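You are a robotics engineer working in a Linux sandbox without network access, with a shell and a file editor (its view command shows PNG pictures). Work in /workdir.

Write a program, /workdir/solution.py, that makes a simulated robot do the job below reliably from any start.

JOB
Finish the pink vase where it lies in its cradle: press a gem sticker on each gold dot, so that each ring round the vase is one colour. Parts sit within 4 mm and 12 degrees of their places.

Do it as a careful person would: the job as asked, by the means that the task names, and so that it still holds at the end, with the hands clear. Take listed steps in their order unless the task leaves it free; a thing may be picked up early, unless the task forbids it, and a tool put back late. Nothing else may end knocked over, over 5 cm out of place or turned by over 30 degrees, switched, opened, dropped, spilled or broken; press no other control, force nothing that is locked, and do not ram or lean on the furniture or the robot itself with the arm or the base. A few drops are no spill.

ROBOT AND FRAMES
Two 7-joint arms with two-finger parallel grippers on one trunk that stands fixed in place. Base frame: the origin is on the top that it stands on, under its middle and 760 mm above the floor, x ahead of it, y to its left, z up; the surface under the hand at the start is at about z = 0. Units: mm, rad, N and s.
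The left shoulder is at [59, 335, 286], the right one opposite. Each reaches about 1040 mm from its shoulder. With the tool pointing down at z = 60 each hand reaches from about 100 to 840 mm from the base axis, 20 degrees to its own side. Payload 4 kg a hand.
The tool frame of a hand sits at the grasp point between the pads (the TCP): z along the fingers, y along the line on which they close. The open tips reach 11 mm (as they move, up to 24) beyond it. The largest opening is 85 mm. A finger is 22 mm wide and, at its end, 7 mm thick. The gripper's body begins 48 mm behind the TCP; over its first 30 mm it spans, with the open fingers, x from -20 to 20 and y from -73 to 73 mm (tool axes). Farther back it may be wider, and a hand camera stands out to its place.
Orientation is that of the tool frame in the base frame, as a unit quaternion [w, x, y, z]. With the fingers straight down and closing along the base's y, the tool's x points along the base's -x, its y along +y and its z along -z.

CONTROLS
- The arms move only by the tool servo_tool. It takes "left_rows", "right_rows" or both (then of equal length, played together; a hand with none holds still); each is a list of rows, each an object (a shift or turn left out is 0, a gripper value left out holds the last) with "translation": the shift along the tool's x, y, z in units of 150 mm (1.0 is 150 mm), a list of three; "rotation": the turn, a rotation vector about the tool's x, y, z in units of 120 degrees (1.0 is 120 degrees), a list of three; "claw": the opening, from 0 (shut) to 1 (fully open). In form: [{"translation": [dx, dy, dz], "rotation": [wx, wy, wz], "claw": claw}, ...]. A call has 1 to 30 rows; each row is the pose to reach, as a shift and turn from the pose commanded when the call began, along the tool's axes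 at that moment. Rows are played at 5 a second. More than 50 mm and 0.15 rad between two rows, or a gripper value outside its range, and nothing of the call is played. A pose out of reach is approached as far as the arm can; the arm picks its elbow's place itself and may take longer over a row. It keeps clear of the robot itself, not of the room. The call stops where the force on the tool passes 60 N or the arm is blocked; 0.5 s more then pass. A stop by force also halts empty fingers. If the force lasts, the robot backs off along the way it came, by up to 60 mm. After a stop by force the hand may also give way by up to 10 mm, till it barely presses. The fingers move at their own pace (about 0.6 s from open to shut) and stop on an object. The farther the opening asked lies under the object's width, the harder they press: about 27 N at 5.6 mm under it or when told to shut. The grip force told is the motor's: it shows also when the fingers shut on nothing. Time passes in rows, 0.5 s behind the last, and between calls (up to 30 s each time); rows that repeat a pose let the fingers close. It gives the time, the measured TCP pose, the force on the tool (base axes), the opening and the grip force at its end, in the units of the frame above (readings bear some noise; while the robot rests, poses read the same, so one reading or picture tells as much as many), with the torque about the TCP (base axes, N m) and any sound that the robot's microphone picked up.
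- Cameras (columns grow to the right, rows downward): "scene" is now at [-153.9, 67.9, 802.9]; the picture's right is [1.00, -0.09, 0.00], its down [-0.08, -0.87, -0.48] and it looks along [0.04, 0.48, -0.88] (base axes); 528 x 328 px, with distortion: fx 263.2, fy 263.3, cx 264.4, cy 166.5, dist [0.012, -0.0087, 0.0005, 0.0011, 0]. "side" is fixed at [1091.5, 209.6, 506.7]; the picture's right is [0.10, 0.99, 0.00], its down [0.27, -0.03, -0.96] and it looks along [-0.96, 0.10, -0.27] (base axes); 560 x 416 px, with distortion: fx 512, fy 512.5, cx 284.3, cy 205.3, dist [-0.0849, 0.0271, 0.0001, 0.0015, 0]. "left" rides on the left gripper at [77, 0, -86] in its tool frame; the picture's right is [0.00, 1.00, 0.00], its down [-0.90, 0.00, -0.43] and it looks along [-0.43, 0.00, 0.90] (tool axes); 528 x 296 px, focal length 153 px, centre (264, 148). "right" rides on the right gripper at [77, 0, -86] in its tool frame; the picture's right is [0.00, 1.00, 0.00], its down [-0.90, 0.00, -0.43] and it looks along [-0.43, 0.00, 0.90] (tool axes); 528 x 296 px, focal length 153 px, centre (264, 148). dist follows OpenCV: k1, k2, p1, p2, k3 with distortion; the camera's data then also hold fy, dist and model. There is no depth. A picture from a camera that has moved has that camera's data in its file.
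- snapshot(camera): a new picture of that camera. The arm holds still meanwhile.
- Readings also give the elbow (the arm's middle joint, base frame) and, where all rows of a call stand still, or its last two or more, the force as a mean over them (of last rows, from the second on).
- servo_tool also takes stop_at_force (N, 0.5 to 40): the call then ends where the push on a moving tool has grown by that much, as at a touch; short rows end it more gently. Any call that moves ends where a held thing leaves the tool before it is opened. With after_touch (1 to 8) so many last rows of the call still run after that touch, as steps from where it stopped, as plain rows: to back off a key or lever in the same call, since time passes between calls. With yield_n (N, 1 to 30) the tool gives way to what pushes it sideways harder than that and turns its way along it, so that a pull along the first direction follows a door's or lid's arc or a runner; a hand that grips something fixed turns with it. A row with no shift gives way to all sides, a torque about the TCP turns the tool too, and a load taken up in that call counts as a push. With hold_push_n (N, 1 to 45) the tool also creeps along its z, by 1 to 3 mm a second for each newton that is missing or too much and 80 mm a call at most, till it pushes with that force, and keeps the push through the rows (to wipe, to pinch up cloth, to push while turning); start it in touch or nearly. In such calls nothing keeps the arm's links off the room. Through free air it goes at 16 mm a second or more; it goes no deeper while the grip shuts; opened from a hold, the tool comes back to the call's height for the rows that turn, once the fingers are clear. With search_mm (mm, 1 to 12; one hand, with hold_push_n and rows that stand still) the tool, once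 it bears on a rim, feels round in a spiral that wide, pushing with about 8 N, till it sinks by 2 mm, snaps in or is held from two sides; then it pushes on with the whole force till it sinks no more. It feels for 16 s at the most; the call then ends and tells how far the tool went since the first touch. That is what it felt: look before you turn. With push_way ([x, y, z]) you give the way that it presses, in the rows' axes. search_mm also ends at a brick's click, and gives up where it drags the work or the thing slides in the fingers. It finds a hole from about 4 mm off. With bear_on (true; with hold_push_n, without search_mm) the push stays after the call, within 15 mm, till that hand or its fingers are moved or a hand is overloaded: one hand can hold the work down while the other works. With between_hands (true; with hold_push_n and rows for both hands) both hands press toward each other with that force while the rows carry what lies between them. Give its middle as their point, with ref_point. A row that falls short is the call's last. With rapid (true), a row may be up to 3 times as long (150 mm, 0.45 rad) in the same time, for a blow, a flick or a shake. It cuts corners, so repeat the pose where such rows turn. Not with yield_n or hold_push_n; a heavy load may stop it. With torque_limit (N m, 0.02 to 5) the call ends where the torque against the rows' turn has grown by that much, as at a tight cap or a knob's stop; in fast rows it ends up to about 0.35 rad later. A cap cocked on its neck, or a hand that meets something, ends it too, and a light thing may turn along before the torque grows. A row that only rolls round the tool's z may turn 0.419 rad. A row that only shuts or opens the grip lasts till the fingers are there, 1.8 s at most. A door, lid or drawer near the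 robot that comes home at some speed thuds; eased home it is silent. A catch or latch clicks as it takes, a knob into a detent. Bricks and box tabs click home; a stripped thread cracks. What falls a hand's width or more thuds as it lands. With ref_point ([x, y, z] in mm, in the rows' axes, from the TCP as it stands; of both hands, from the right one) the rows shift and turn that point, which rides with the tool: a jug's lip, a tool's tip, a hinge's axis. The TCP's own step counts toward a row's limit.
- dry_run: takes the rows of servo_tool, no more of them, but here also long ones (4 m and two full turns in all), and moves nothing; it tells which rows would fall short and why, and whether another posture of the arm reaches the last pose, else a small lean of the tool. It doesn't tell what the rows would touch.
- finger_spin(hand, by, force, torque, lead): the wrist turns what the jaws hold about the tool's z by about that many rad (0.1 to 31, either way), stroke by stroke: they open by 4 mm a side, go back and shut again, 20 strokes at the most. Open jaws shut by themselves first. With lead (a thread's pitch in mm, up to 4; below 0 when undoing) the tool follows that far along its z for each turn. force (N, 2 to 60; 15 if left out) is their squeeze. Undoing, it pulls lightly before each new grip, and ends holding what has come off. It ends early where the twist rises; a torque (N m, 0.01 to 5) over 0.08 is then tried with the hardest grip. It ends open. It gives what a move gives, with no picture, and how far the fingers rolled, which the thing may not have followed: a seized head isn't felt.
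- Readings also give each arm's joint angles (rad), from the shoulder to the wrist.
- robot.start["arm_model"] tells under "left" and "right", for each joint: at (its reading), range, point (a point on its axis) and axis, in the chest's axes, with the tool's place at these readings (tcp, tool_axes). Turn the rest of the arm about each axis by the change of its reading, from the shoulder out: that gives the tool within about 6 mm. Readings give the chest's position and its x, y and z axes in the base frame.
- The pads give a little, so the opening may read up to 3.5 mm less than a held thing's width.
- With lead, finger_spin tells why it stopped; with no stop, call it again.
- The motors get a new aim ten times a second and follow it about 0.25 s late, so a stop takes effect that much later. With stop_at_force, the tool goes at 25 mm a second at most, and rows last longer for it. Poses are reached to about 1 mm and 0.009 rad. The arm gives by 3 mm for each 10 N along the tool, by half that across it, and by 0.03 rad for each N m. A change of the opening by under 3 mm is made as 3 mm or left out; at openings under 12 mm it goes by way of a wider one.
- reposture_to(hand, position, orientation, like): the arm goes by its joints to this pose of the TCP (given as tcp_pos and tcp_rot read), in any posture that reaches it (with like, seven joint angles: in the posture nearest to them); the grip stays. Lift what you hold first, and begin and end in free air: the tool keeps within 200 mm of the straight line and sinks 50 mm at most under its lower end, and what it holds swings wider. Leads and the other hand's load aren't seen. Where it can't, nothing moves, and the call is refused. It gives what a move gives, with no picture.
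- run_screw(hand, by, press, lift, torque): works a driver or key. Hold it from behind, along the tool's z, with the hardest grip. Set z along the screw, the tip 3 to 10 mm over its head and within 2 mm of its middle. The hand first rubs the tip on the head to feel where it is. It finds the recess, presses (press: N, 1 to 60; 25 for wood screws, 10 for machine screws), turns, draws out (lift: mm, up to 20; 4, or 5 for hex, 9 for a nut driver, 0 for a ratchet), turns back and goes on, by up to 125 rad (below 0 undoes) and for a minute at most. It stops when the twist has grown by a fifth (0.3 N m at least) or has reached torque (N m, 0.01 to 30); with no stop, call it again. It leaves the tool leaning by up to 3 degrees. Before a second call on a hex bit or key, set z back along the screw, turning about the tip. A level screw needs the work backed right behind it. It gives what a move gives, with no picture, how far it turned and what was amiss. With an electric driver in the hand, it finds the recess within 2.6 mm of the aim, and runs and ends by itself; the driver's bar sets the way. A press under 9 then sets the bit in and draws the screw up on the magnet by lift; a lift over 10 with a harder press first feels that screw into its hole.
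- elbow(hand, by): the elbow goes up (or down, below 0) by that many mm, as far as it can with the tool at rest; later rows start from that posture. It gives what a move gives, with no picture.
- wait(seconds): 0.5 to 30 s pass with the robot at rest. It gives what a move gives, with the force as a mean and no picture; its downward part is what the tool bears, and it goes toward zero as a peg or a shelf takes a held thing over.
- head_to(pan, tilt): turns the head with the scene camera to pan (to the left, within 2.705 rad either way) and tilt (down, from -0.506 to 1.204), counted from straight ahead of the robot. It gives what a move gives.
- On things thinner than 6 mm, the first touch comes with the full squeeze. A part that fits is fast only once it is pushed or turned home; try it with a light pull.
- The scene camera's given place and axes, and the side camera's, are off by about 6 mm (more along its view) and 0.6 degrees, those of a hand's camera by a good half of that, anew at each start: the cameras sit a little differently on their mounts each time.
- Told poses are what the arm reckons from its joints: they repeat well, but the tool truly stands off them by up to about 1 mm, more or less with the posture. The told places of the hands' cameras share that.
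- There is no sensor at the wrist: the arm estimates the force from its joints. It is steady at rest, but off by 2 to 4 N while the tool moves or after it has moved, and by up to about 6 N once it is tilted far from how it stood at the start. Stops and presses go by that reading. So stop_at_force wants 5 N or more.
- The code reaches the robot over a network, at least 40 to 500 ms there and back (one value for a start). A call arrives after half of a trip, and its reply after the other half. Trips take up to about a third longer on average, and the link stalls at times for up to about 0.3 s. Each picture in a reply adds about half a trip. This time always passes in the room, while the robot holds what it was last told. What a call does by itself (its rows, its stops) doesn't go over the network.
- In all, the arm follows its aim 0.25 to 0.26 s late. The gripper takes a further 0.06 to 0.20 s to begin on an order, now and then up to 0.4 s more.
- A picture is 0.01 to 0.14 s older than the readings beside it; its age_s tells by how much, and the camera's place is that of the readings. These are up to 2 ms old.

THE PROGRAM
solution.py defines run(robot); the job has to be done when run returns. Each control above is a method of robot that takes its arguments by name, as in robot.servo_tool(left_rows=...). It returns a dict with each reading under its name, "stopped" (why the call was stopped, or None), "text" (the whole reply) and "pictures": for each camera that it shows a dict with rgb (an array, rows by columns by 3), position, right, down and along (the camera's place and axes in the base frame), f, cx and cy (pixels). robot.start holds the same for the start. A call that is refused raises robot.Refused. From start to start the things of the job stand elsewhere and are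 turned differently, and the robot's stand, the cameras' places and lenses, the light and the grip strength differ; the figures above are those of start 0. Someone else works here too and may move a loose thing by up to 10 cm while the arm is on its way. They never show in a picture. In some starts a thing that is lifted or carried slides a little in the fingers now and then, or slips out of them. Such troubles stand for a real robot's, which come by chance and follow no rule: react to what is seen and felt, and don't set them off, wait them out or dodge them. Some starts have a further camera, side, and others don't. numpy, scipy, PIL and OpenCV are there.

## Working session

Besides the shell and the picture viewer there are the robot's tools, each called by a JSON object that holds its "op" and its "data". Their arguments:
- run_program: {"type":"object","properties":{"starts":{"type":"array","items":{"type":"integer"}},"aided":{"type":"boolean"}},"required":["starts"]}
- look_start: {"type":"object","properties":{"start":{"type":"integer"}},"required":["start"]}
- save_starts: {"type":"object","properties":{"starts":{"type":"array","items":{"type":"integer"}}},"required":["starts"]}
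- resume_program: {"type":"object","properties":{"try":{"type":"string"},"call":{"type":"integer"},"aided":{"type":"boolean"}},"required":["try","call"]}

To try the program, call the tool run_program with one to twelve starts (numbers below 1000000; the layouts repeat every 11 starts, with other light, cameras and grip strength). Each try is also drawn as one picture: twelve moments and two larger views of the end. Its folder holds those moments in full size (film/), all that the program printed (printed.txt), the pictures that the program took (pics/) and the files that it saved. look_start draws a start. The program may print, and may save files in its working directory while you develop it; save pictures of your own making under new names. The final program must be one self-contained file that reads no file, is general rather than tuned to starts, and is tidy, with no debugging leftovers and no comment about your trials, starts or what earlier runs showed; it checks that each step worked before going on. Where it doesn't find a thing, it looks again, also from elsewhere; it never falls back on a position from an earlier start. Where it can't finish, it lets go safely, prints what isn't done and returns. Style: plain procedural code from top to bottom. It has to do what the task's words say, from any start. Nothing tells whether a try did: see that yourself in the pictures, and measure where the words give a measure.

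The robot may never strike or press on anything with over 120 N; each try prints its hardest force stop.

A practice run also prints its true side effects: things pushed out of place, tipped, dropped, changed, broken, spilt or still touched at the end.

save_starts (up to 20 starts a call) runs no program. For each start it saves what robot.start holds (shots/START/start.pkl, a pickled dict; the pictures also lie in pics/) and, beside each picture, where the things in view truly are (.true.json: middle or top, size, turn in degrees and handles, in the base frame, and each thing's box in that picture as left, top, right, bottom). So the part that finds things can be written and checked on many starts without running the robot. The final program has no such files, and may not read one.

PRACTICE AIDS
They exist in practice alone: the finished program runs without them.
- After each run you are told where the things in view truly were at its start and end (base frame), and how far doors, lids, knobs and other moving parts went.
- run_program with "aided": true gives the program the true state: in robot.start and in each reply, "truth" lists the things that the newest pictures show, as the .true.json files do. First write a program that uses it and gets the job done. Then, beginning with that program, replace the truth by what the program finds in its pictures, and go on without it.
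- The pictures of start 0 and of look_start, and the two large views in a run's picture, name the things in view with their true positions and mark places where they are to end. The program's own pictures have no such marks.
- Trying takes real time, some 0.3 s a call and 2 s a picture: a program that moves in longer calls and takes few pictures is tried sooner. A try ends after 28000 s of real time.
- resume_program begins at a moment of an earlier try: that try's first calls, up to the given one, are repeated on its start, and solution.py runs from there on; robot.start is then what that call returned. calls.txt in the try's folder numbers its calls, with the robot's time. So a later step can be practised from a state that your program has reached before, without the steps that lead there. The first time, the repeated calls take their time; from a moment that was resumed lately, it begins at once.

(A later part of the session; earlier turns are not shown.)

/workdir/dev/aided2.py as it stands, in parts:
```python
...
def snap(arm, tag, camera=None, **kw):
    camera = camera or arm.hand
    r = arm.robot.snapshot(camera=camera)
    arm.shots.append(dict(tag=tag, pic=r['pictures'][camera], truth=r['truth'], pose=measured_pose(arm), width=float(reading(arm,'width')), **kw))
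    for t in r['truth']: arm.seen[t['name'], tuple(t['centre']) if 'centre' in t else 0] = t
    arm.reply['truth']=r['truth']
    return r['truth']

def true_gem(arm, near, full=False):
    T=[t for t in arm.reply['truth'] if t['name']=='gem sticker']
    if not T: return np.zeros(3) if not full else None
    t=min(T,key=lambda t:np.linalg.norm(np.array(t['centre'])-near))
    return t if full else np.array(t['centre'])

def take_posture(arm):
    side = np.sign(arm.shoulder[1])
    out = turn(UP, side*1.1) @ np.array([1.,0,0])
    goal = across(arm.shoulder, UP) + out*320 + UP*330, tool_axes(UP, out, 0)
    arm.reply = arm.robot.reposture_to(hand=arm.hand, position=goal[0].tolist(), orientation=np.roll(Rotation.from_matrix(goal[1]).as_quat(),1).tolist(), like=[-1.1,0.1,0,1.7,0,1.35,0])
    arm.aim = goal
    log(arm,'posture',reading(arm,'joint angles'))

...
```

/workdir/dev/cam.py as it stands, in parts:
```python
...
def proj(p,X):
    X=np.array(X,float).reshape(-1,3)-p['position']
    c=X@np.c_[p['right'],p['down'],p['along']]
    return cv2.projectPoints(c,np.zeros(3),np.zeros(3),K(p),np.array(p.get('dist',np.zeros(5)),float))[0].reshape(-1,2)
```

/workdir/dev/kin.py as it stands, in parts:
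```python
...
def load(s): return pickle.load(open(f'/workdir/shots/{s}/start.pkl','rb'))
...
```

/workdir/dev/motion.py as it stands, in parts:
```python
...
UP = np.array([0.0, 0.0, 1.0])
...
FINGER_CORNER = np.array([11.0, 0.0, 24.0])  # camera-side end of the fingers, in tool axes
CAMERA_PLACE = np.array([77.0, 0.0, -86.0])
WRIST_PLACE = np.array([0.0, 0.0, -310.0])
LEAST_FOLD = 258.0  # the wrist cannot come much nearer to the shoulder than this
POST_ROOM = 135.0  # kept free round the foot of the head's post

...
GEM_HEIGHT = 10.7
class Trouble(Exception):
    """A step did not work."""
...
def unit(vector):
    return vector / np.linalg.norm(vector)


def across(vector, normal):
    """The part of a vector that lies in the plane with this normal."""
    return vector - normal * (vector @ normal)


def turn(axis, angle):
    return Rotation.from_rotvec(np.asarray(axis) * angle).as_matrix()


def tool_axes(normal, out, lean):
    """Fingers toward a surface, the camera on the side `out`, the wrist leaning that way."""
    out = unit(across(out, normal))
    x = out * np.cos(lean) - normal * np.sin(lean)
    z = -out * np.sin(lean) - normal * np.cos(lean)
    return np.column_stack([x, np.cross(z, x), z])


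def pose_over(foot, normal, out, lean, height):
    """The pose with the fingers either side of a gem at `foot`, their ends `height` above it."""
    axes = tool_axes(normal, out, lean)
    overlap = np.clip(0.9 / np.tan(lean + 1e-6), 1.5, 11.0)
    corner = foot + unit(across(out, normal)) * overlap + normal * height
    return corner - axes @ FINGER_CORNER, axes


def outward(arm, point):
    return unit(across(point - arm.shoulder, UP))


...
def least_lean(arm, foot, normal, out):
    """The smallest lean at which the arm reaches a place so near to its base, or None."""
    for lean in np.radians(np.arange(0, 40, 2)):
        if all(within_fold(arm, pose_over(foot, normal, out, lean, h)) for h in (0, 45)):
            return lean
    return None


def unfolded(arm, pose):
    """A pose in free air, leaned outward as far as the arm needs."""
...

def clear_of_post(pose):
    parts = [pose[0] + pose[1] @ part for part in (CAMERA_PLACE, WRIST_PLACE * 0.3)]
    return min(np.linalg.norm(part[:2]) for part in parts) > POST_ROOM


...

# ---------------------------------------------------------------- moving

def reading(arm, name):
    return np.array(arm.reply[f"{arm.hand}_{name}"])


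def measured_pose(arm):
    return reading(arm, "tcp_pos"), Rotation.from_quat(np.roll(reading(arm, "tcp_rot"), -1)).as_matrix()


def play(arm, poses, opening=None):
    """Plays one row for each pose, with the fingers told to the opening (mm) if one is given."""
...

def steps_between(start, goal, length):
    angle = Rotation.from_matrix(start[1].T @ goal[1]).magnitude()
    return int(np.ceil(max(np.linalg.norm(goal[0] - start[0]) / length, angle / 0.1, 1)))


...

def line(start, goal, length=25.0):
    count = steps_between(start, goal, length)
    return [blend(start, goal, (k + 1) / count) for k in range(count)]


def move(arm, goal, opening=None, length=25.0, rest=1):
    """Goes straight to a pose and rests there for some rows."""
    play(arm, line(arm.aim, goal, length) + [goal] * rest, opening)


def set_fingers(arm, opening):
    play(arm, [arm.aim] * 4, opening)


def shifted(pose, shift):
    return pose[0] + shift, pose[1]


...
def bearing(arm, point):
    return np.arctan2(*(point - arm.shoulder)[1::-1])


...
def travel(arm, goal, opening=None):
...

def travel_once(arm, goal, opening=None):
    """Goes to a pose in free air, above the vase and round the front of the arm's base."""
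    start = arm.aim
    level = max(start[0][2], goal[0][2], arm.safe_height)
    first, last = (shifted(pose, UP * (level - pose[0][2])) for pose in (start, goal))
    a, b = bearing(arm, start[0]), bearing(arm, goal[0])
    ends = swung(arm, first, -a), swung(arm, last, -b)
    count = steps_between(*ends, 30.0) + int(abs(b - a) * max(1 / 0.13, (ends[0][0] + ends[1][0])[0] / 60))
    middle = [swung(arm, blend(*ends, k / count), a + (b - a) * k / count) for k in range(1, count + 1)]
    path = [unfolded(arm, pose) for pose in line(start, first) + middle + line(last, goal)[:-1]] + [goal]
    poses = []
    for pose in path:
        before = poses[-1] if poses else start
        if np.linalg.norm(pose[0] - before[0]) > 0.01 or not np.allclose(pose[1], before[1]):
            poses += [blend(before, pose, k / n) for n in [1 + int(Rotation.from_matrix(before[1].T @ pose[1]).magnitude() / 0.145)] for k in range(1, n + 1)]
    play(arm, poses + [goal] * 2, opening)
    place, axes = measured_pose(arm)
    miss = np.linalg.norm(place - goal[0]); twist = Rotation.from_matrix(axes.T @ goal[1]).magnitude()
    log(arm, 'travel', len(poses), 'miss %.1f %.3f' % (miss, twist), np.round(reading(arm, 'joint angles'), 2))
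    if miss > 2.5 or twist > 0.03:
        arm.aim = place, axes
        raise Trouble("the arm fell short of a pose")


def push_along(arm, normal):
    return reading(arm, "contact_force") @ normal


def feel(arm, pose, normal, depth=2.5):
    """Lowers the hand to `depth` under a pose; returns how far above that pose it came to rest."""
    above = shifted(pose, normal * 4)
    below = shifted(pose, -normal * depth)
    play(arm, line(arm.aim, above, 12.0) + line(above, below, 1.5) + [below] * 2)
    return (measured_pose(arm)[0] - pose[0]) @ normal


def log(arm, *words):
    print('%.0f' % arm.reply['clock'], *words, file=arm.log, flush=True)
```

View /workdir/dev/z.png

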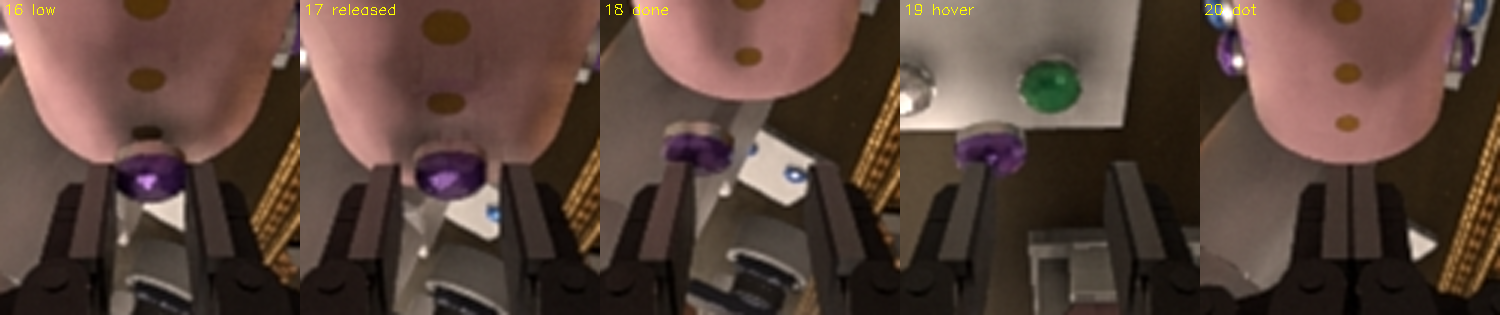

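```bash
cd /workdir; python3 - <<'E'
import json,glob,numpy as np
for s in range(11):
    G={tuple(t['centre']) for f in glob.glob(f'shots/{s}/pics/*.true.json') for t in json.load(open(f))['things'] if 'gem st' in t['name']}
    G=np.array(list(G)); side=np.sign(G[0,1]); print(s,len(G),'post %.0f'%np.linalg.norm(G[:,:2],axis=1).min(),'base %.0f'%np.linalg.norm(G[:,:2]-[60,330*side],axis=1).min())
s=open('dev/motion.py').read()
a=s.index('def travel_once'); b=s.index('def push_along')
s=s[:a]+'''def tucked(arm, angle):
    """The pose close to the arm's base in which the hand swings round it."""
    out = turn(UP, angle)[:, 0]
    return across(arm.shoulder, UP) + out * SWING_RADIUS + UP * arm.safe_height, tool_axes(UP, out, SWING_LEAN)


def travel_once(arm, goal, opening=None):
    """Goes to a pose in free air: above the vase, and tightly round the front of the arm's base."""
    stops = [shifted(pose, UP * max(arm.safe_height - pose[0][2], 0)) for pose in (arm.aim, goal)]
    a, b = bearing(arm, arm.aim[0]), bearing(arm, goal[0])
    if abs(b - a) > 1.0:
        stops[1:1] = [tucked(arm, angle) for angle in np.linspace(a, b, int(abs(b - a) / 0.13) + 2)]
    poses = [arm.aim]
    for stop in stops + [goal]:
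        for pose in line(poses[-1], unfolded(arm, stop)):
            poses += line(poses[-1], unfolded(arm, pose), 45.0, 0.145)
    play(arm, poses[1:] + [goal] * 2, opening)
    place, axes = measured_pose(arm)
    miss = np.linalg.norm(place - goal[0]); twist = Rotation.from_matrix(axes.T @ goal[1]).magnitude()
    log(arm, 'travel', len(poses), 'miss %.1f %.3f' % (miss, twist), np.round(reading(arm, 'joint angles'), 2))


'''+s[b:]
s=s.replace('''def steps_between(start, goal, length):''','''def steps_between(start, goal, length, sweep):''').replace('angle / 0.1, 1)','angle / sweep, 1)')
s=s.replace('''def line(start, goal, length=25.0):
    count = steps_between(start, goal, length)''','''def line(start, goal, length=25.0, sweep=0.135):
    count = steps_between(start, goal, length, sweep)''')
s=s.replace('''POST_ROOM = 135.0  # kept free round the foot of the head's post''','''POST_ROOM = 150.0  # kept free round the head's post if possible
SWING_RADIUS = 105.0
SWING_LEAN = np.radians(32)''')
a=s.index('def clear_of_post'); b=s.index('# ---------------------------------------------------------------- moving')
s=s[:a]+'''def post_distance(pose):
    return min(np.linalg.norm((pose[0] + pose[1] @ part)[:2]) for part in (CAMERA_PLACE, WRIST_PLACE))


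def plan_grasp(arm, foot, normal, least=0.0):
    """The side and lean with which to take a gem: upright if possible, and clear of the post."""
    options = []
    for yaw in np.radians(np.arange(-75, 76, 15)):
        out = turn(UP, yaw) @ outward(arm, foot)
        lean = least_lean(arm, foot, normal, out)
        if lean is not None:
            lean = max(lean, least)
            crowding = max(POST_ROOM - post_distance(pose_over(foot, normal, out, lean, 0)), 0)
            options.append((lean + 0.1 * abs(yaw) + 0.01 * crowding, out, lean))
    if not options:
        raise Trouble("a gem lies out of the hand's reach")
    return min(options, key=lambda option: option[0])[1:]


'''+s[b:]
open('dev/motion.py','w').write(s)
E
cat > solution.py <<'E'
import sys; sys.path.insert(0,'/workdir/dev')
from aided2 import *
import aided2
def dry(arm,goal):
    place,axes=arm.aim
    rows=[{"translation": (axes.T @ (p - place) / 150).tolist(),"rotation": (Rotation.from_matrix(axes.T @ r).as_rotvec() / np.radians(120)).tolist()} for p,r in line(arm.aim,goal,10)]
    return arm.robot.dry_run(**{arm.hand+'_rows':rows})['text'][:300]
def work(arm):
    take_posture(arm)
    axis=np.array([0,1.,0]); V=np.array([85,505,64.])
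    gems=[(40,120),(33,725),(10,160),(126,710)]
    for k,g in enumerate(gems):
        gem=np.array([*g,9.]); normal=turn(axis,np.radians(22.5))@UP; dot=V+axis*(k-1)*24+normal*42
        out, lean = plan_grasp(arm, gem, UP, max(np.radians(20),least_lean(arm, dot, normal, axis)))
        pose = pose_over(gem, UP, out, lean, 0)
        log(arm,'GEM',gem,out,np.degrees(lean),post_distance(pose))
        travel(arm, shifted(pose, UP*35), 30); snap(arm,'hover',gem=gem)
        if k==0:
            snap(arm,'scene',camera='scene')
            log(arm,'DRY down',dry(arm,pose)); log(arm,'DRY post',dry(arm,shifted(arm.aim,np.array([-40,-120,0.]))))
            log(arm,'DRY post low',dry(arm,shifted(pose,np.array([-40,-120,0.]))))
        h = feel(arm, pose, UP); log(arm,'tile felt %.1f %.1f'%(h,push_along(arm,UP)), true_gem(arm,gem))
        move(arm, shifted(pose, UP*(h+1.3)), rest=2); set_fingers(arm, 0)
        move(arm, shifted(pose, UP*25), length=10)
        pose = pose_over(dot, normal, axis, lean, 0)
        travel(arm, shifted(pose, normal*35)); snap(arm,'dot',dot=dot,normal=normal)
        for attempt in range(8):
            h = feel(arm, pose, normal, 1.0); o=['h %.1f F %.1f'%(h,push_along(arm,normal))]
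            move(arm, shifted(pose, normal*(h+1.5))); move(arm, shifted(pose, normal*(h+.7)), 18.6, rest=3)
            rest = push_along(arm,normal); o.append('g%.1f'%reading(arm,'finger_force'))
            for depth in np.arange(0.0,2.6,0.2):
                move(arm, shifted(pose, normal*(h-depth))); o.append('%.1f'%(push_along(arm,normal)-rest))
                if push_along(arm,normal)-rest>2.2: break
            before = true_gem(arm,dot)
            set_fingers(arm, 28); snap(arm,'released',dot=dot,normal=normal)
            after = true_gem(arm,dot); log(arm,'STICK',np.linalg.norm(after-before)<2.3,*o,after-dot-normal*5.3)
            if np.linalg.norm(after-before)<2.3: break
            move(arm, shifted(pose, normal*.7)); set_fingers(arm, 0); move(arm, shifted(pose, normal*4))
        if k%2:
            move(arm, shifted(pose, normal*16), length=8); set_fingers(arm, 0)
            top = tool_axes(normal, axis, lean); top = dot + axis*5 + normal*GEM_HEIGHT - top@FINGER_CORNER, top
            t = feel(arm, top, normal,5); log(arm,'top %.1f %.1f'%(t,push_along(arm,normal))); set_fingers(arm,0)
            move(arm, shifted(top, normal*9), length=1.5); move(arm, shifted(pose, normal*20), 28,rest=3)
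        move(arm, shifted(pose, normal*1.2), length=5,rest=2)
        up=unit(across(UP,normal)); o=[]
        g0=true_gem(arm,dot); f0=None
        for d in np.arange(2.5,8,0.3):
            move(arm, shifted(pose, normal*1.2+up*d)); f=-push_along(arm,up); f0=f if f0 is None else f0
            o.append('%.1f:%.1f/%.0f'%((measured_pose(arm)[0]-pose[0])@up,f-f0,(true_gem(arm,dot)-g0)@up))
            if (true_gem(arm,dot)-g0)@up>1.9: break
        log(arm,'PUSH','pressed' if k%2 else 'plain',*o)
        move(arm, shifted(pose, normal*1.0)); set_fingers(arm,0)
        move(arm, shifted(pose, normal*35),length=5)
        back=pose_over(gem, UP, out, lean, 0)
        travel(arm, shifted(back, UP*25)); move(arm,shifted(back,UP*1.5),length=8); set_fingers(arm,30); move(arm,shifted(back,UP*35))
aided2.work=work
E
```

```text
0 11 post 148 base 108
1 11 post 141 base 121
2 11 post 148 base 134
3 11 post 126 base 116
4 11 post 173 base 118
5 11 post 175 base 103
6 11 post 185 base 100
7 11 post 185 base 93
8 11 post 166 base 124
9 11 post 175 base 121
10 11 post 191 base 94
```

{"op": "run_program", "data": {"starts": [3,14], "aided": true}}

```text
start 3: the program ran to its end; ended at 336 s after 201 calls; force stops 0; side effects: none; picture: runs/023_start3/film.png
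truly, at the start (base frame, mm): gem sticker middle [33.0, 725.0, 14.0], turned -99.0 degrees; gem sticker middle [48.0, 189.0, 14.0], turned -53.0 degrees; gem sticker middle [41.0, 774.0, 14.0], turned -99.0 degrees; gem sticker middle [78.0, 149.0, 14.0], turned -53.0 degrees; gem sticker middle [126.0, 710.0, 14.0], turned -99.0 degrees; gem sticker middle [85.0, 217.0, 14.0], turned -53.0 degrees; gem sticker middle [134.0, 759.0, 14.0], turned -99.0 degrees; gem sticker middle [10.0, 160.0, 14.0], turned -53.0 degrees; gem sticker middle [40.0, 120.0, 14.0], turned -53.0 degrees; gem sticker middle [88.0, 767.0, 14.0], turned -99.0 degrees; gem sticker middle [80.0, 717.0, 14.0], turned -99.0 degrees; table tripod middle [264.0, 84.0, 67.0], turned 8.0 degrees; tripod leg middle [336.0, 94.0, 26.0], turned to -0.0 degrees (shut 0.0, open 62.0); tripod leg middle [237.0, 18.0, 26.0], turned to -0.0 degrees (shut 0.0, open 62.0); medium vase middle [429.0, 388.0, 96.0], turned -90.0 degrees; tripod leg middle [221.0, 141.0, 26.0], turned to -0.0 degrees (shut 0.0, open 62.0)
truly, at the end (base frame, mm): gem sticker middle [31.0, 724.0, 14.0], turned -101.0 degrees; gem sticker middle [47.0, 189.0, 14.0], turned -53.0 degrees; gem sticker middle [40.0, 774.0, 14.0], turned -99.0 degrees; gem sticker middle [77.0, 149.0, 14.0], turned -53.0 degrees; gem sticker middle [125.0, 709.0, 14.0], turned -103.0 degrees; gem sticker middle [85.0, 217.0, 14.0], turned -53.0 degrees; gem sticker middle [133.0, 759.0, 14.0], turned -99.0 degrees; gem sticker middle [9.0, 161.0, 14.0], turned -61.0 degrees; gem sticker middle [40.0, 121.0, 14.0], turned -54.0 degrees; gem sticker middle [86.0, 766.0, 14.0], turned -99.0 degrees; gem sticker middle [78.0, 717.0, 14.0], turned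 -99.0 degrees; sticker tile middle [82.0, 742.0, 5.0], turned -99.0 degrees; polishing cloth middle [278.0, 683.0, 1.0], its own corners [[171.0, 780.0, 1.0], [179.0, 582.0, 1.0], [378.0, 590.0, 1.0], [370.0, 787.0, 1.0]], 100% lying open; pink vase middle [85.0, 505.0, 60.0], turned -90.0 degrees; marbled cradle middle [85.0, 505.0, 22.0], turned -90.0 degrees; gem dish middle [455.0, 700.0, 12.0], turned -90.0 degrees
truly, parts that move: tripod leg turns from 0 (shut) to 62 (open) degrees: -0 at the start, -0 to -0 on the way, -0 at the end; tripod leg turns from 0 (shut) to 62 (open) degrees: -0 at the start, -0 to -0 on the way, -0 at the end; tripod leg turns from 0 (shut) to 62 (open) degrees: -0 at the start, -0 to -0 on the way, -0 at the end; tripod leg turns from 0 (shut) to 62 (open) degrees: -0 at the start, -0 to -0 on the way, -0 at the end

start 14: the program ran to its end; ended at 340 s after 206 calls; force stops 0; side effects: none; picture: runs/023_start14/film.png
truly, at the start (base frame, mm): gem sticker middle [33.0, 725.0, 14.0], turned -99.0 degrees; gem sticker middle [48.0, 189.0, 14.0], turned -53.0 degrees; gem sticker middle [41.0, 774.0, 14.0], turned -99.0 degrees; gem sticker middle [78.0, 149.0, 14.0], turned -53.0 degrees; gem sticker middle [126.0, 710.0, 14.0], turned -99.0 degrees; gem sticker middle [85.0, 217.0, 14.0], turned -53.0 degrees; gem sticker middle [134.0, 759.0, 14.0], turned -99.0 degrees; gem sticker middle [10.0, 160.0, 14.0], turned -53.0 degrees; gem sticker middle [40.0, 120.0, 14.0], turned -53.0 degrees; gem sticker middle [88.0, 767.0, 14.0], turned -99.0 degrees; gem sticker middle [80.0, 717.0, 14.0], turned -99.0 degrees; medium vase middle [429.0, 388.0, 96.0], turned -90.0 degrees; table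 tripod middle [264.0, 84.0, 67.0], turned 8.0 degrees; tall vase middle [394.0, 297.0, 113.0], turned -90.0 degrees; tripod leg middle [336.0, 94.0, 26.0], turned to -0.0 degrees (shut 0.0, open 62.0); tripod leg middle [237.0, 18.0, 26.0], turned to -0.0 degrees (shut 0.0, open 62.0)
truly, at the end (base frame, mm): gem sticker middle [32.0, 724.0, 14.0], turned -102.0 degrees; gem sticker middle [47.0, 188.0, 14.0], turned -53.0 degrees; gem sticker middle [40.0, 774.0, 14.0], turned -99.0 degrees; gem sticker middle [78.0, 148.0, 14.0], turned -53.0 degrees; gem sticker middle [126.0, 710.0, 14.0], turned -101.0 degrees; gem sticker middle [85.0, 216.0, 14.0], turned -53.0 degrees; gem sticker middle [133.0, 759.0, 14.0], turned -99.0 degrees; gem sticker middle [8.0, 160.0, 14.0], turned -62.0 degrees; gem sticker middle [41.0, 119.0, 14.0], turned -65.0 degrees; gem sticker middle [87.0, 766.0, 14.0], turned -99.0 degrees; gem sticker middle [79.0, 717.0, 14.0], turned -99.0 degrees; sticker tile middle [83.0, 742.0, 5.0], turned -99.0 degrees; polishing cloth middle [278.0, 683.0, 1.0], its own corners [[171.0, 780.0, 1.0], [179.0, 582.0, 1.0], [378.0, 590.0, 1.0], [370.0, 787.0, 1.0]], 100% lying open; pink vase middle [85.0, 505.0, 60.0], turned -90.0 degrees; marbled cradle middle [85.0, 505.0, 22.0], turned -90.0 degrees; gem dish middle [455.0, 700.0, 12.0], turned -90.0 degrees
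truly, parts that move: tripod leg turns from 0 (shut) to 62 (open) degrees: -0 at the start, -0 to -0 on the way, -0 at the end; tripod leg turns from 0 (shut) to 62 (open) degrees: -0 at the start, -0 to -0 on the way, -0 at the end; tripod leg turns from 0 (shut) to 62 (open) degrees: -0 at the start, -0 to -0 on the way, -0 at the end; loaded glue stick slides from 0 (shut) to 95 (open) mm: 0 at the start, 0 to 0 on the way, 0 at the end; tripod leg turns from 0 (shut) to 62 (open) degrees: -0 at the start, -0 to -0 on the way, -0 at the end
```

```bash
cd /workdir; for s in 3 14; do cut -c1-330 runs/023_start$s/log.txt | grep -v "tile felt"; done
```

```text
6 parked [ 555.2 -330.4  380.1]
14 posture [-0.8  0.   0.4  1.8 -0.   1.4  0. ]
14 GEM [ 40. 120.   9.] [ 0.9 -0.3  0. ] 20.0 159.72234676856974
26 travel 49 miss 0.5 0.005 [ 0.9  0.5 -0.5  2.4 -0.1  0.5 -0.8]
26 DRY down every row is in reach
26 DRY post left hand would fall short: row 6, 7, 8, 9, 10, 11, 12, 13 (row 6: the arm would meet the robot's body; short by 10.0 mm and 0.0 rad; no clear posture reaches the last pose from here)
26 DRY post low left hand would fall short: row 6, 7, 8, 9, 10, 11, 12, 13, 14 (row 6: the arm would meet the robot's body; short by 12.0 mm and 0.0 rad; no clear posture reaches the last pose from here)
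44 travel 44 miss 0.4 0.006 [-0.6  0.3  0.4  2.2  0.   1.1 -0.6]
62 STICK True h 0.5 F 4.5 g1.9 1.9 1.8 1.7 1.4 1.3 2.2 1.8 1.9 2.1 2.1 2.9 [-0.1  0.   0.3]
75 PUSH plain 2.6:0.0/0 2.5:0.0/0 2.5:-0.1/0 3.5:0.1/0 3.4:0.0/0 3.5:0.0/0 4.1:0.4/0 5.1:-0.3/1 5.1:-0.3/1 5.1:-0.1/1 5.1:-0.2/1 6.0:-0.1/2
90 travel 44 miss 0.7 0.004 [ 0.9  0.5 -0.5  2.4 -0.1  0.4 -0.9]
95 GEM [ 33. 725.   9.] [-0.1  1.   0. ] 20.0 827.2841686469695
108 travel 57 miss 0.7 0.004 [-1.4  0.8  0.5  1.7 -0.3  1.1  0.3]
119 travel 17 miss 0.5 0.005 [-0.6  0.4  0.6  2.2 -0.   1.1 -0.5]
137 STICK False h 0.8 F 7.8 g1.7 1.7 1.4 1.6 1.4 1.5 1.8 1.4 1.6 1.3 1.4 3.6 [ 3.9 -1.  -1.7]
152 STICK True h -0.1 F 4.3 g1.5 0.0 1.4 1.2 1.1 2.6 [-0.1 -1.   0.3]
158 top -1.1 13.4
178 PUSH pressed 2.3:0.0/0 2.3:0.1/0 2.3:0.1/0 3.7:0.1/0 3.6:0.1/0 3.9:-0.4/0 3.9:-0.3/0 3.9:-0.4/0 5.2:-0.3/1 5.2:-0.2/1 5.1:-0.1/1 5.1:-0.2/1 6.3:0.1/2
188 travel 17 miss 0.8 0.005 [-1.4  0.8  0.5  1.7 -0.3  1.1  0.3]
192 GEM [ 10. 160.   9.] [-1.  -0.2  0. ] 22.0 163.5600696778128
205 travel 56 miss 1.1 0.003 [ 1.6  0.7 -0.9  2.4  0.9  0.9 -0.4]
222 travel 45 miss 0.9 0.004 [-0.7  0.4  0.5  2.1  0.   1.2 -0.5]
230 STICK True h 0.4 F 7.2 g1.7 2.3 [-0.1  1.   0.3]
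246 PUSH plain 2.2:0.0/0 2.2:-0.1/0 2.9:0.0/0 3.5:0.3/0 3.4:0.4/0 3.3:0.3/0 3.4:0.3/0 4.8:0.6/0 4.8:0.6/0 4.8:0.7/0 5.3:0.3/1 5.3:0.4/1 6.0:0.3/1 6.0:0.3/1 6.5:0.3/2
262 travel 45 miss 1.1 0.004 [ 1.6  0.7 -0.9  2.4  0.9  0.9 -0.4]
266 GEM [126. 710.   9.] [0.2 1.  0. ] 20.0 823.2075763253971
278 travel 55 miss 1.4 0.005 [-1.1  0.8  0.4  1.7 -0.3  1.1  0.3]
289 travel 14 miss 1.4 0.005 [-0.7  0.5  0.6  2.  -0.   1.2 -0.4]
299 STICK True h 0.6 F 7.7 g1.4 0.1 2.1 2.2 [-0.1 -1.   0.3]
304 top -1.1 13.8
323 PUSH pressed 2.5:0.0/0 2.8:0.2/0 2.7:0.1/0 2.7:0.2/0 4.2:0.9/0 4.2:0.8/0 4.2:0.9/0 4.2:0.7/0 5.0:0.2/1 4.9:0.3/1 5.6:0.0/2
331 travel 14 miss 1.2 0.003 [-1.1  0.8  0.4  1.7 -0.3  1.1  0.3]
6 parked [ 556.2 -330.1  379.4]
14 posture [-1.   0.   0.1  1.8 -0.   1.4  0. ]
14 GEM [ 40. 120.   9.] [ 0.9 -0.3  0. ] 20.0 159.72599511854233
26 travel 49 miss 0.6 0.005 [ 0.8  0.5 -0.6  2.4 -0.   0.5 -1. ]
26 DRY down every row is in reach
26 DRY post left hand would fall short: row 6, 7, 8, 9, 10, 11, 12, 13 (row 6: the arm would meet the robot's body; short by 10.0 mm and 0.0 rad; no clear posture reaches the last pose from here)
26 DRY post low left hand would fall short: row 6, 7, 8, 9, 10, 11, 12, 13, 14 (row 6: the arm would meet the robot's body; short by 12.0 mm and 0.0 rad; no clear posture reaches the last pose from here)
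44 travel 44 miss 0.4 0.003 [-0.8  0.3  0.2  2.2  0.1  1.1 -0.7]
51 STICK False h 0.1 F 4.4 g3.0 3.1 [ 3.9  1.  -1.7]
62 STICK True h 0.5 F 2.6 g3.0 2.3 [-0.1  2.   0.3]
78 PUSH plain 2.7:0.0/0 2.6:0.1/0 2.6:0.1/0 3.2:-0.7/0 3.9:-1.1/0 3.9:-1.2/0 4.2:0.0/0 4.2:-0.0/0 4.8:1.4/0 5.8:1.3/1 5.5:1.3/1 5.9:-0.1/1 5.9:-0.1/1 5.9:-0.2/1 6.4:-1.0/2
93 travel 44 miss 1.0 0.005 [ 0.8  0.6 -0.6  2.4  0.   0.4 -1. ]
97 GEM [ 33. 725.   9.] [-0.1  1.   0. ] 20.0 827.2839924454037
110 travel 57 miss 0.6 0.006 [-1.5  0.8  0.3  1.6 -0.2  1.1  0.2]
121 travel 17 miss 0.3 0.003 [-0.8  0.3  0.3  2.2  0.1  1.1 -0.6]
130 STICK False h 0.2 F 4.6 g2.6 -0.1 -0.1 2.3 [ 3.9 -1.  -1.7]
142 STICK False h 0.3 F 4.1 g2.7 0.1 2.5 [ 3.9 -1.  -1.7]
153 STICK True h -0.4 F 3.0 g2.3 0.1 2.9 [-0.1 -1.   0.3]
159 top -1.5 13.4
178 PUSH pressed 2.8:0.0/0 2.7:0.1/0 2.8:-0.1/0 3.8:0.8/0 4.0:0.7/0 4.1:0.5/0 4.1:0.5/0 4.7:2.8/0 5.2:0.1/0 5.4:-0.8/1 5.4:-0.8/1 6.3:0.3/2
187 travel 17 miss 0.5 0.002 [-1.5  0.8  0.3  1.7 -0.2  1.1  0.2]
191 GEM [ 10. 160.   9.] [-1.  -0.2  0. ] 22.0 163.54444837480244
204 travel 56 miss 1.3 0.004 [ 1.5  0.7 -1.   2.4  0.9  1.  -0.5]
206 ELBOW [ 1.5  0.7 -1.   2.4  0.9  1.  -0.5] [ 2.   0.5 -0.3  2.4  0.6  0.7  0. ] off 0.7 ['left hand out of reach, approached as far as the arm can: row 1']
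223 travel 45 miss 0.8 0.002 [-0.3  0.7  1.2  2.1 -0.3  1.2 -0. ]
225 ELBOW [-0.3  0.7  1.2  2.1 -0.3  1.2 -0. ] [-0.6  0.5  0.6  2.1 -0.   1.2 -0.4] off 0.8 ['left hand out of reach, approached as far as the arm can: row 1']
233 STICK True h 0.2 F 8.1 g2.9 -0.0 2.5 [-0.1  1.   0.3]
248 PUSH plain 2.9:0.0/0 2.9:-0.1/0 2.9:-0.1/0 2.9:-0.2/0 4.0:-2.6/0 4.2:-3.3/0 4.2:-2.5/0 4.2:-2.6/0 4.6:-0.5/0 5.1:-1.7/1 5.6:-0.8/1 5.6:-0.7/1 5.6:-0.8/1 6.6:-0.9/2
264 travel 45 miss 1.3 0.002 [ 1.7  0.7 -0.8  2.5  0.9  0.8 -0.4]
268 GEM [126. 710.   9.] [0.2 1.  0. ] 20.0 823.2075917881175
280 travel 55 miss 1.0 0.004 [-1.1  0.8  0.5  1.7 -0.3  1.1  0.3]
291 travel 14 miss 0.9 0.003 [-0.6  0.5  0.7  2.  -0.1  1.2 -0.3]
300 STICK True h 0.1 F 5.2 g0.1 0.0 2.9 [-0.1  0.   0.3]
305 top -1.2 11.6
327 PUSH pressed 2.9:0.0/0 2.8:0.1/0 3.3:0.5/0 3.3:0.4/0 4.3:0.0/0 4.3:-0.1/0 4.6:1.5/0 4.7:1.7/0 4.7:1.6/0 5.7:0.6/1 5.8:1.2/2 5.8:1.2/2 5.8:1.3/2 5.8:1.2/2 6.7:0.4/2
336 travel 14 miss 1.1 0.006 [-1.1  0.8  0.5  1.7 -0.3  1.1  0.3]
```

```bash
cd /workdir; cat > dev/t.py <<'E'
import pickle,numpy as np,cv2,sys
sys.path.insert(0,'dev'); import cam
np.set_printoptions(precision=2,suppress=True,linewidth=200)
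def chroma(c): c=np.array(c,float)+4; return np.log(c[...,[0,2]]/c[...,1:2])
runs=['020_start1']+['022_start%d'%s for s in range(2,8)]+['023_start14']
for r in runs[:-1]:
    S=pickle.load(open(f'runs/{r}/shots.pkl','rb'))
    s=[x for x in S if x['tag']=='vase'][0]; V=np.array([t for t in s['truth'] if t['name']=='pink vase'][0]['centre'])+[0,0,46]
    def at(s,P): u=cam.proj(s['pic'],P)[0]; return np.median(s['pic']['rgb'][int(u[1])-3:int(u[1])+4,int(u[0])-3:int(u[0])+4].reshape(-1,3),0)
    t=[x for x in S if x['tag']=='tile'][0]; T=np.array([x for x in t['truth'] if x['name']=='gem sticker'][0]['centre'])
    tile=[x for x in t['truth'] if x['name']=='sticker tile'][0]['centre']
    print(r,'pink',at(s,V),chroma(at(s,V)),'tile',at(t,tile),chroma(at(t,tile)),{k:v for k,v in s['pic'].items() if k in('f','cx','cy','age_s')})
ims=[]
for s in range(20):
    d=pickle.load(open(f'shots/{s}/start.pkl','rb')); p=d['pictures']['scene']; side=np.sign(d['head pan, tilt'][0])
    xs,ys=np.meshgrid(np.arange(260,-140,-2.5),side*np.arange(860,40,-2.5))
    uv=cam.proj(p,np.c_[xs.ravel(),ys.ravel(),np.full(xs.size,15.)]).reshape(*xs.shape,2).astype('f4')
    ims.append(cv2.remap(p['rgb'],uv[...,0],uv[...,1],cv2.INTER_CUBIC))
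cv2.imwrite('dev/z.png',np.vstack([np.hstack(ims[:10]),np.hstack(ims[10:])])[...,::-1])
E
python3 dev/t.py
```

```text
020_start1 pink [237. 176. 165.] [ 0.29 -0.06] tile [126. 115. 101.] [ 0.09 -0.13] {'f': 152.6, 'cx': 264.0, 'cy': 148.0, 'age_s': 0.054}
022_start2 pink [195. 149. 149.] [0.26 0.  ] tile [158. 151. 143.] [ 0.04 -0.05] {'f': 152.6, 'cx': 264.0, 'cy': 148.0, 'age_s': 0.015}
022_start3 pink [232. 185. 183.] [ 0.22 -0.01] tile [174. 172. 160.] [ 0.01 -0.07] {'f': 152.6, 'cx': 264.0, 'cy': 148.0, 'age_s': 0.037}
022_start4 pink [206. 167. 169.] [0.21 0.01] tile [148. 150. 145.] [-0.01 -0.03] {'f': 152.6, 'cx': 264.0, 'cy': 148.0, 'age_s': 0.035}
022_start5 pink [238. 178. 171.] [ 0.28 -0.04] tile [133. 120. 108.] [ 0.1 -0.1] {'f': 152.6, 'cx': 264.0, 'cy': 148.0, 'age_s': 0.12}
022_start6 pink [255. 220. 228.] [0.15 0.04] tile [216. 222. 220.] [-0.03 -0.01] {'f': 152.6, 'cx': 264.0, 'cy': 148.0, 'age_s': 0.023}
022_start7 pink [255. 219. 219.] [0.15 0.  ] tile [204. 201. 192.] [ 0.01 -0.04] {'f': 152.6, 'cx': 264.0, 'cy': 148.0, 'age_s': 0.031}
```

View /workdir/dev/z.png

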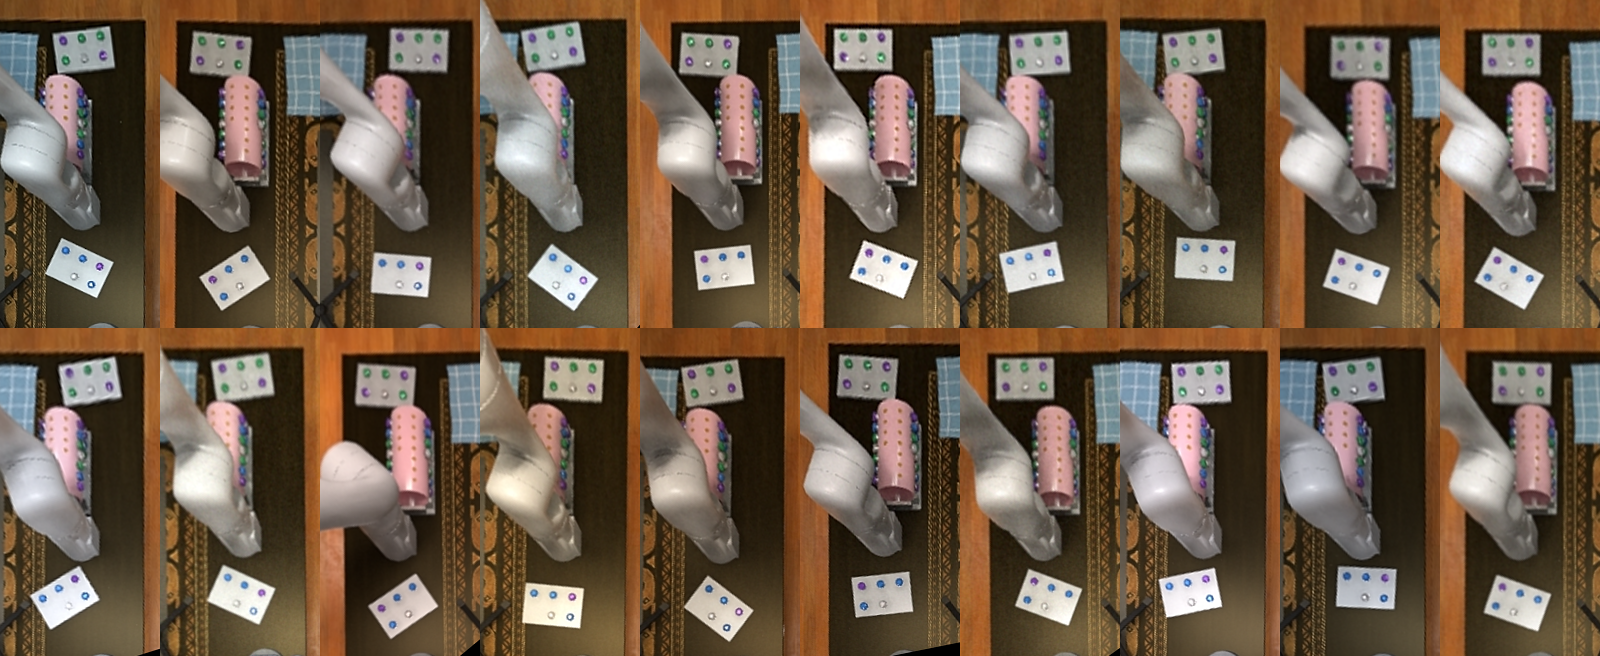

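```bash
cd /workdir; cat > dev/data.py <<'E'
import pickle,numpy as np,cv2,sys,glob
sys.path.insert(0,'/workdir/dev'); import cam
def load(r): return pickle.load(open(f'/workdir/runs/{r}/shots.pkl','rb'))
def nearest(s,P):
    T=[np.array(t['centre']) for t in s['truth'] if t['name']=='gem sticker']
    return min(T,key=lambda c:np.linalg.norm(c-P)) if T else None
def is_white(s):
    u=cam.proj(s['pic'],nearest(s,s['gem'])+[0,0,3])[0].astype(int); c=s['pic']['rgb'][u[1]-5:u[1]+6,u[0]-6:u[0]+7].reshape(-1,3)+4.
    return np.percentile(np.abs(np.log(c[:,[0,2]]/c[:,1:2])).max(1),70)<0.33
E
cat > dev/t.py <<'E'
from data import *
rows=[]
for r in ['022_start%d'%s for s in range(2,8)]:
    S=load(r); w=False; row=[]
    for s in S:
        if s['tag']=='hover':
            w=is_white(s); n=0
        if w and s['tag'] in('hover','low','released','done'):
            if s['tag']=='released':
                n+=1
                if n>1: continue
            P=nearest(s,s['gem'] if s['tag']=='hover' else s['dot'] if s['tag']=='done' else s['pose'][0]); u=cam.proj(s['pic'],P)[0].astype(int)
            row.append(cv2.resize(s['pic']['rgb'][u[1]-24:u[1]+24,u[0]-24:u[0]+24],None,fx=4,fy=4,interpolation=cv2.INTER_CUBIC))
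    print(r,len(row)); row=(row+[row[0]*0]*8)[:8]; rows.append(np.hstack(row))
cv2.imwrite('/workdir/dev/z.png',np.vstack(rows)[...,::-1])
E
python3 dev/t.py
```

```text
022_start2 6
022_start3 8
022_start4 8
022_start5 8
022_start6 8
022_start7 8
```

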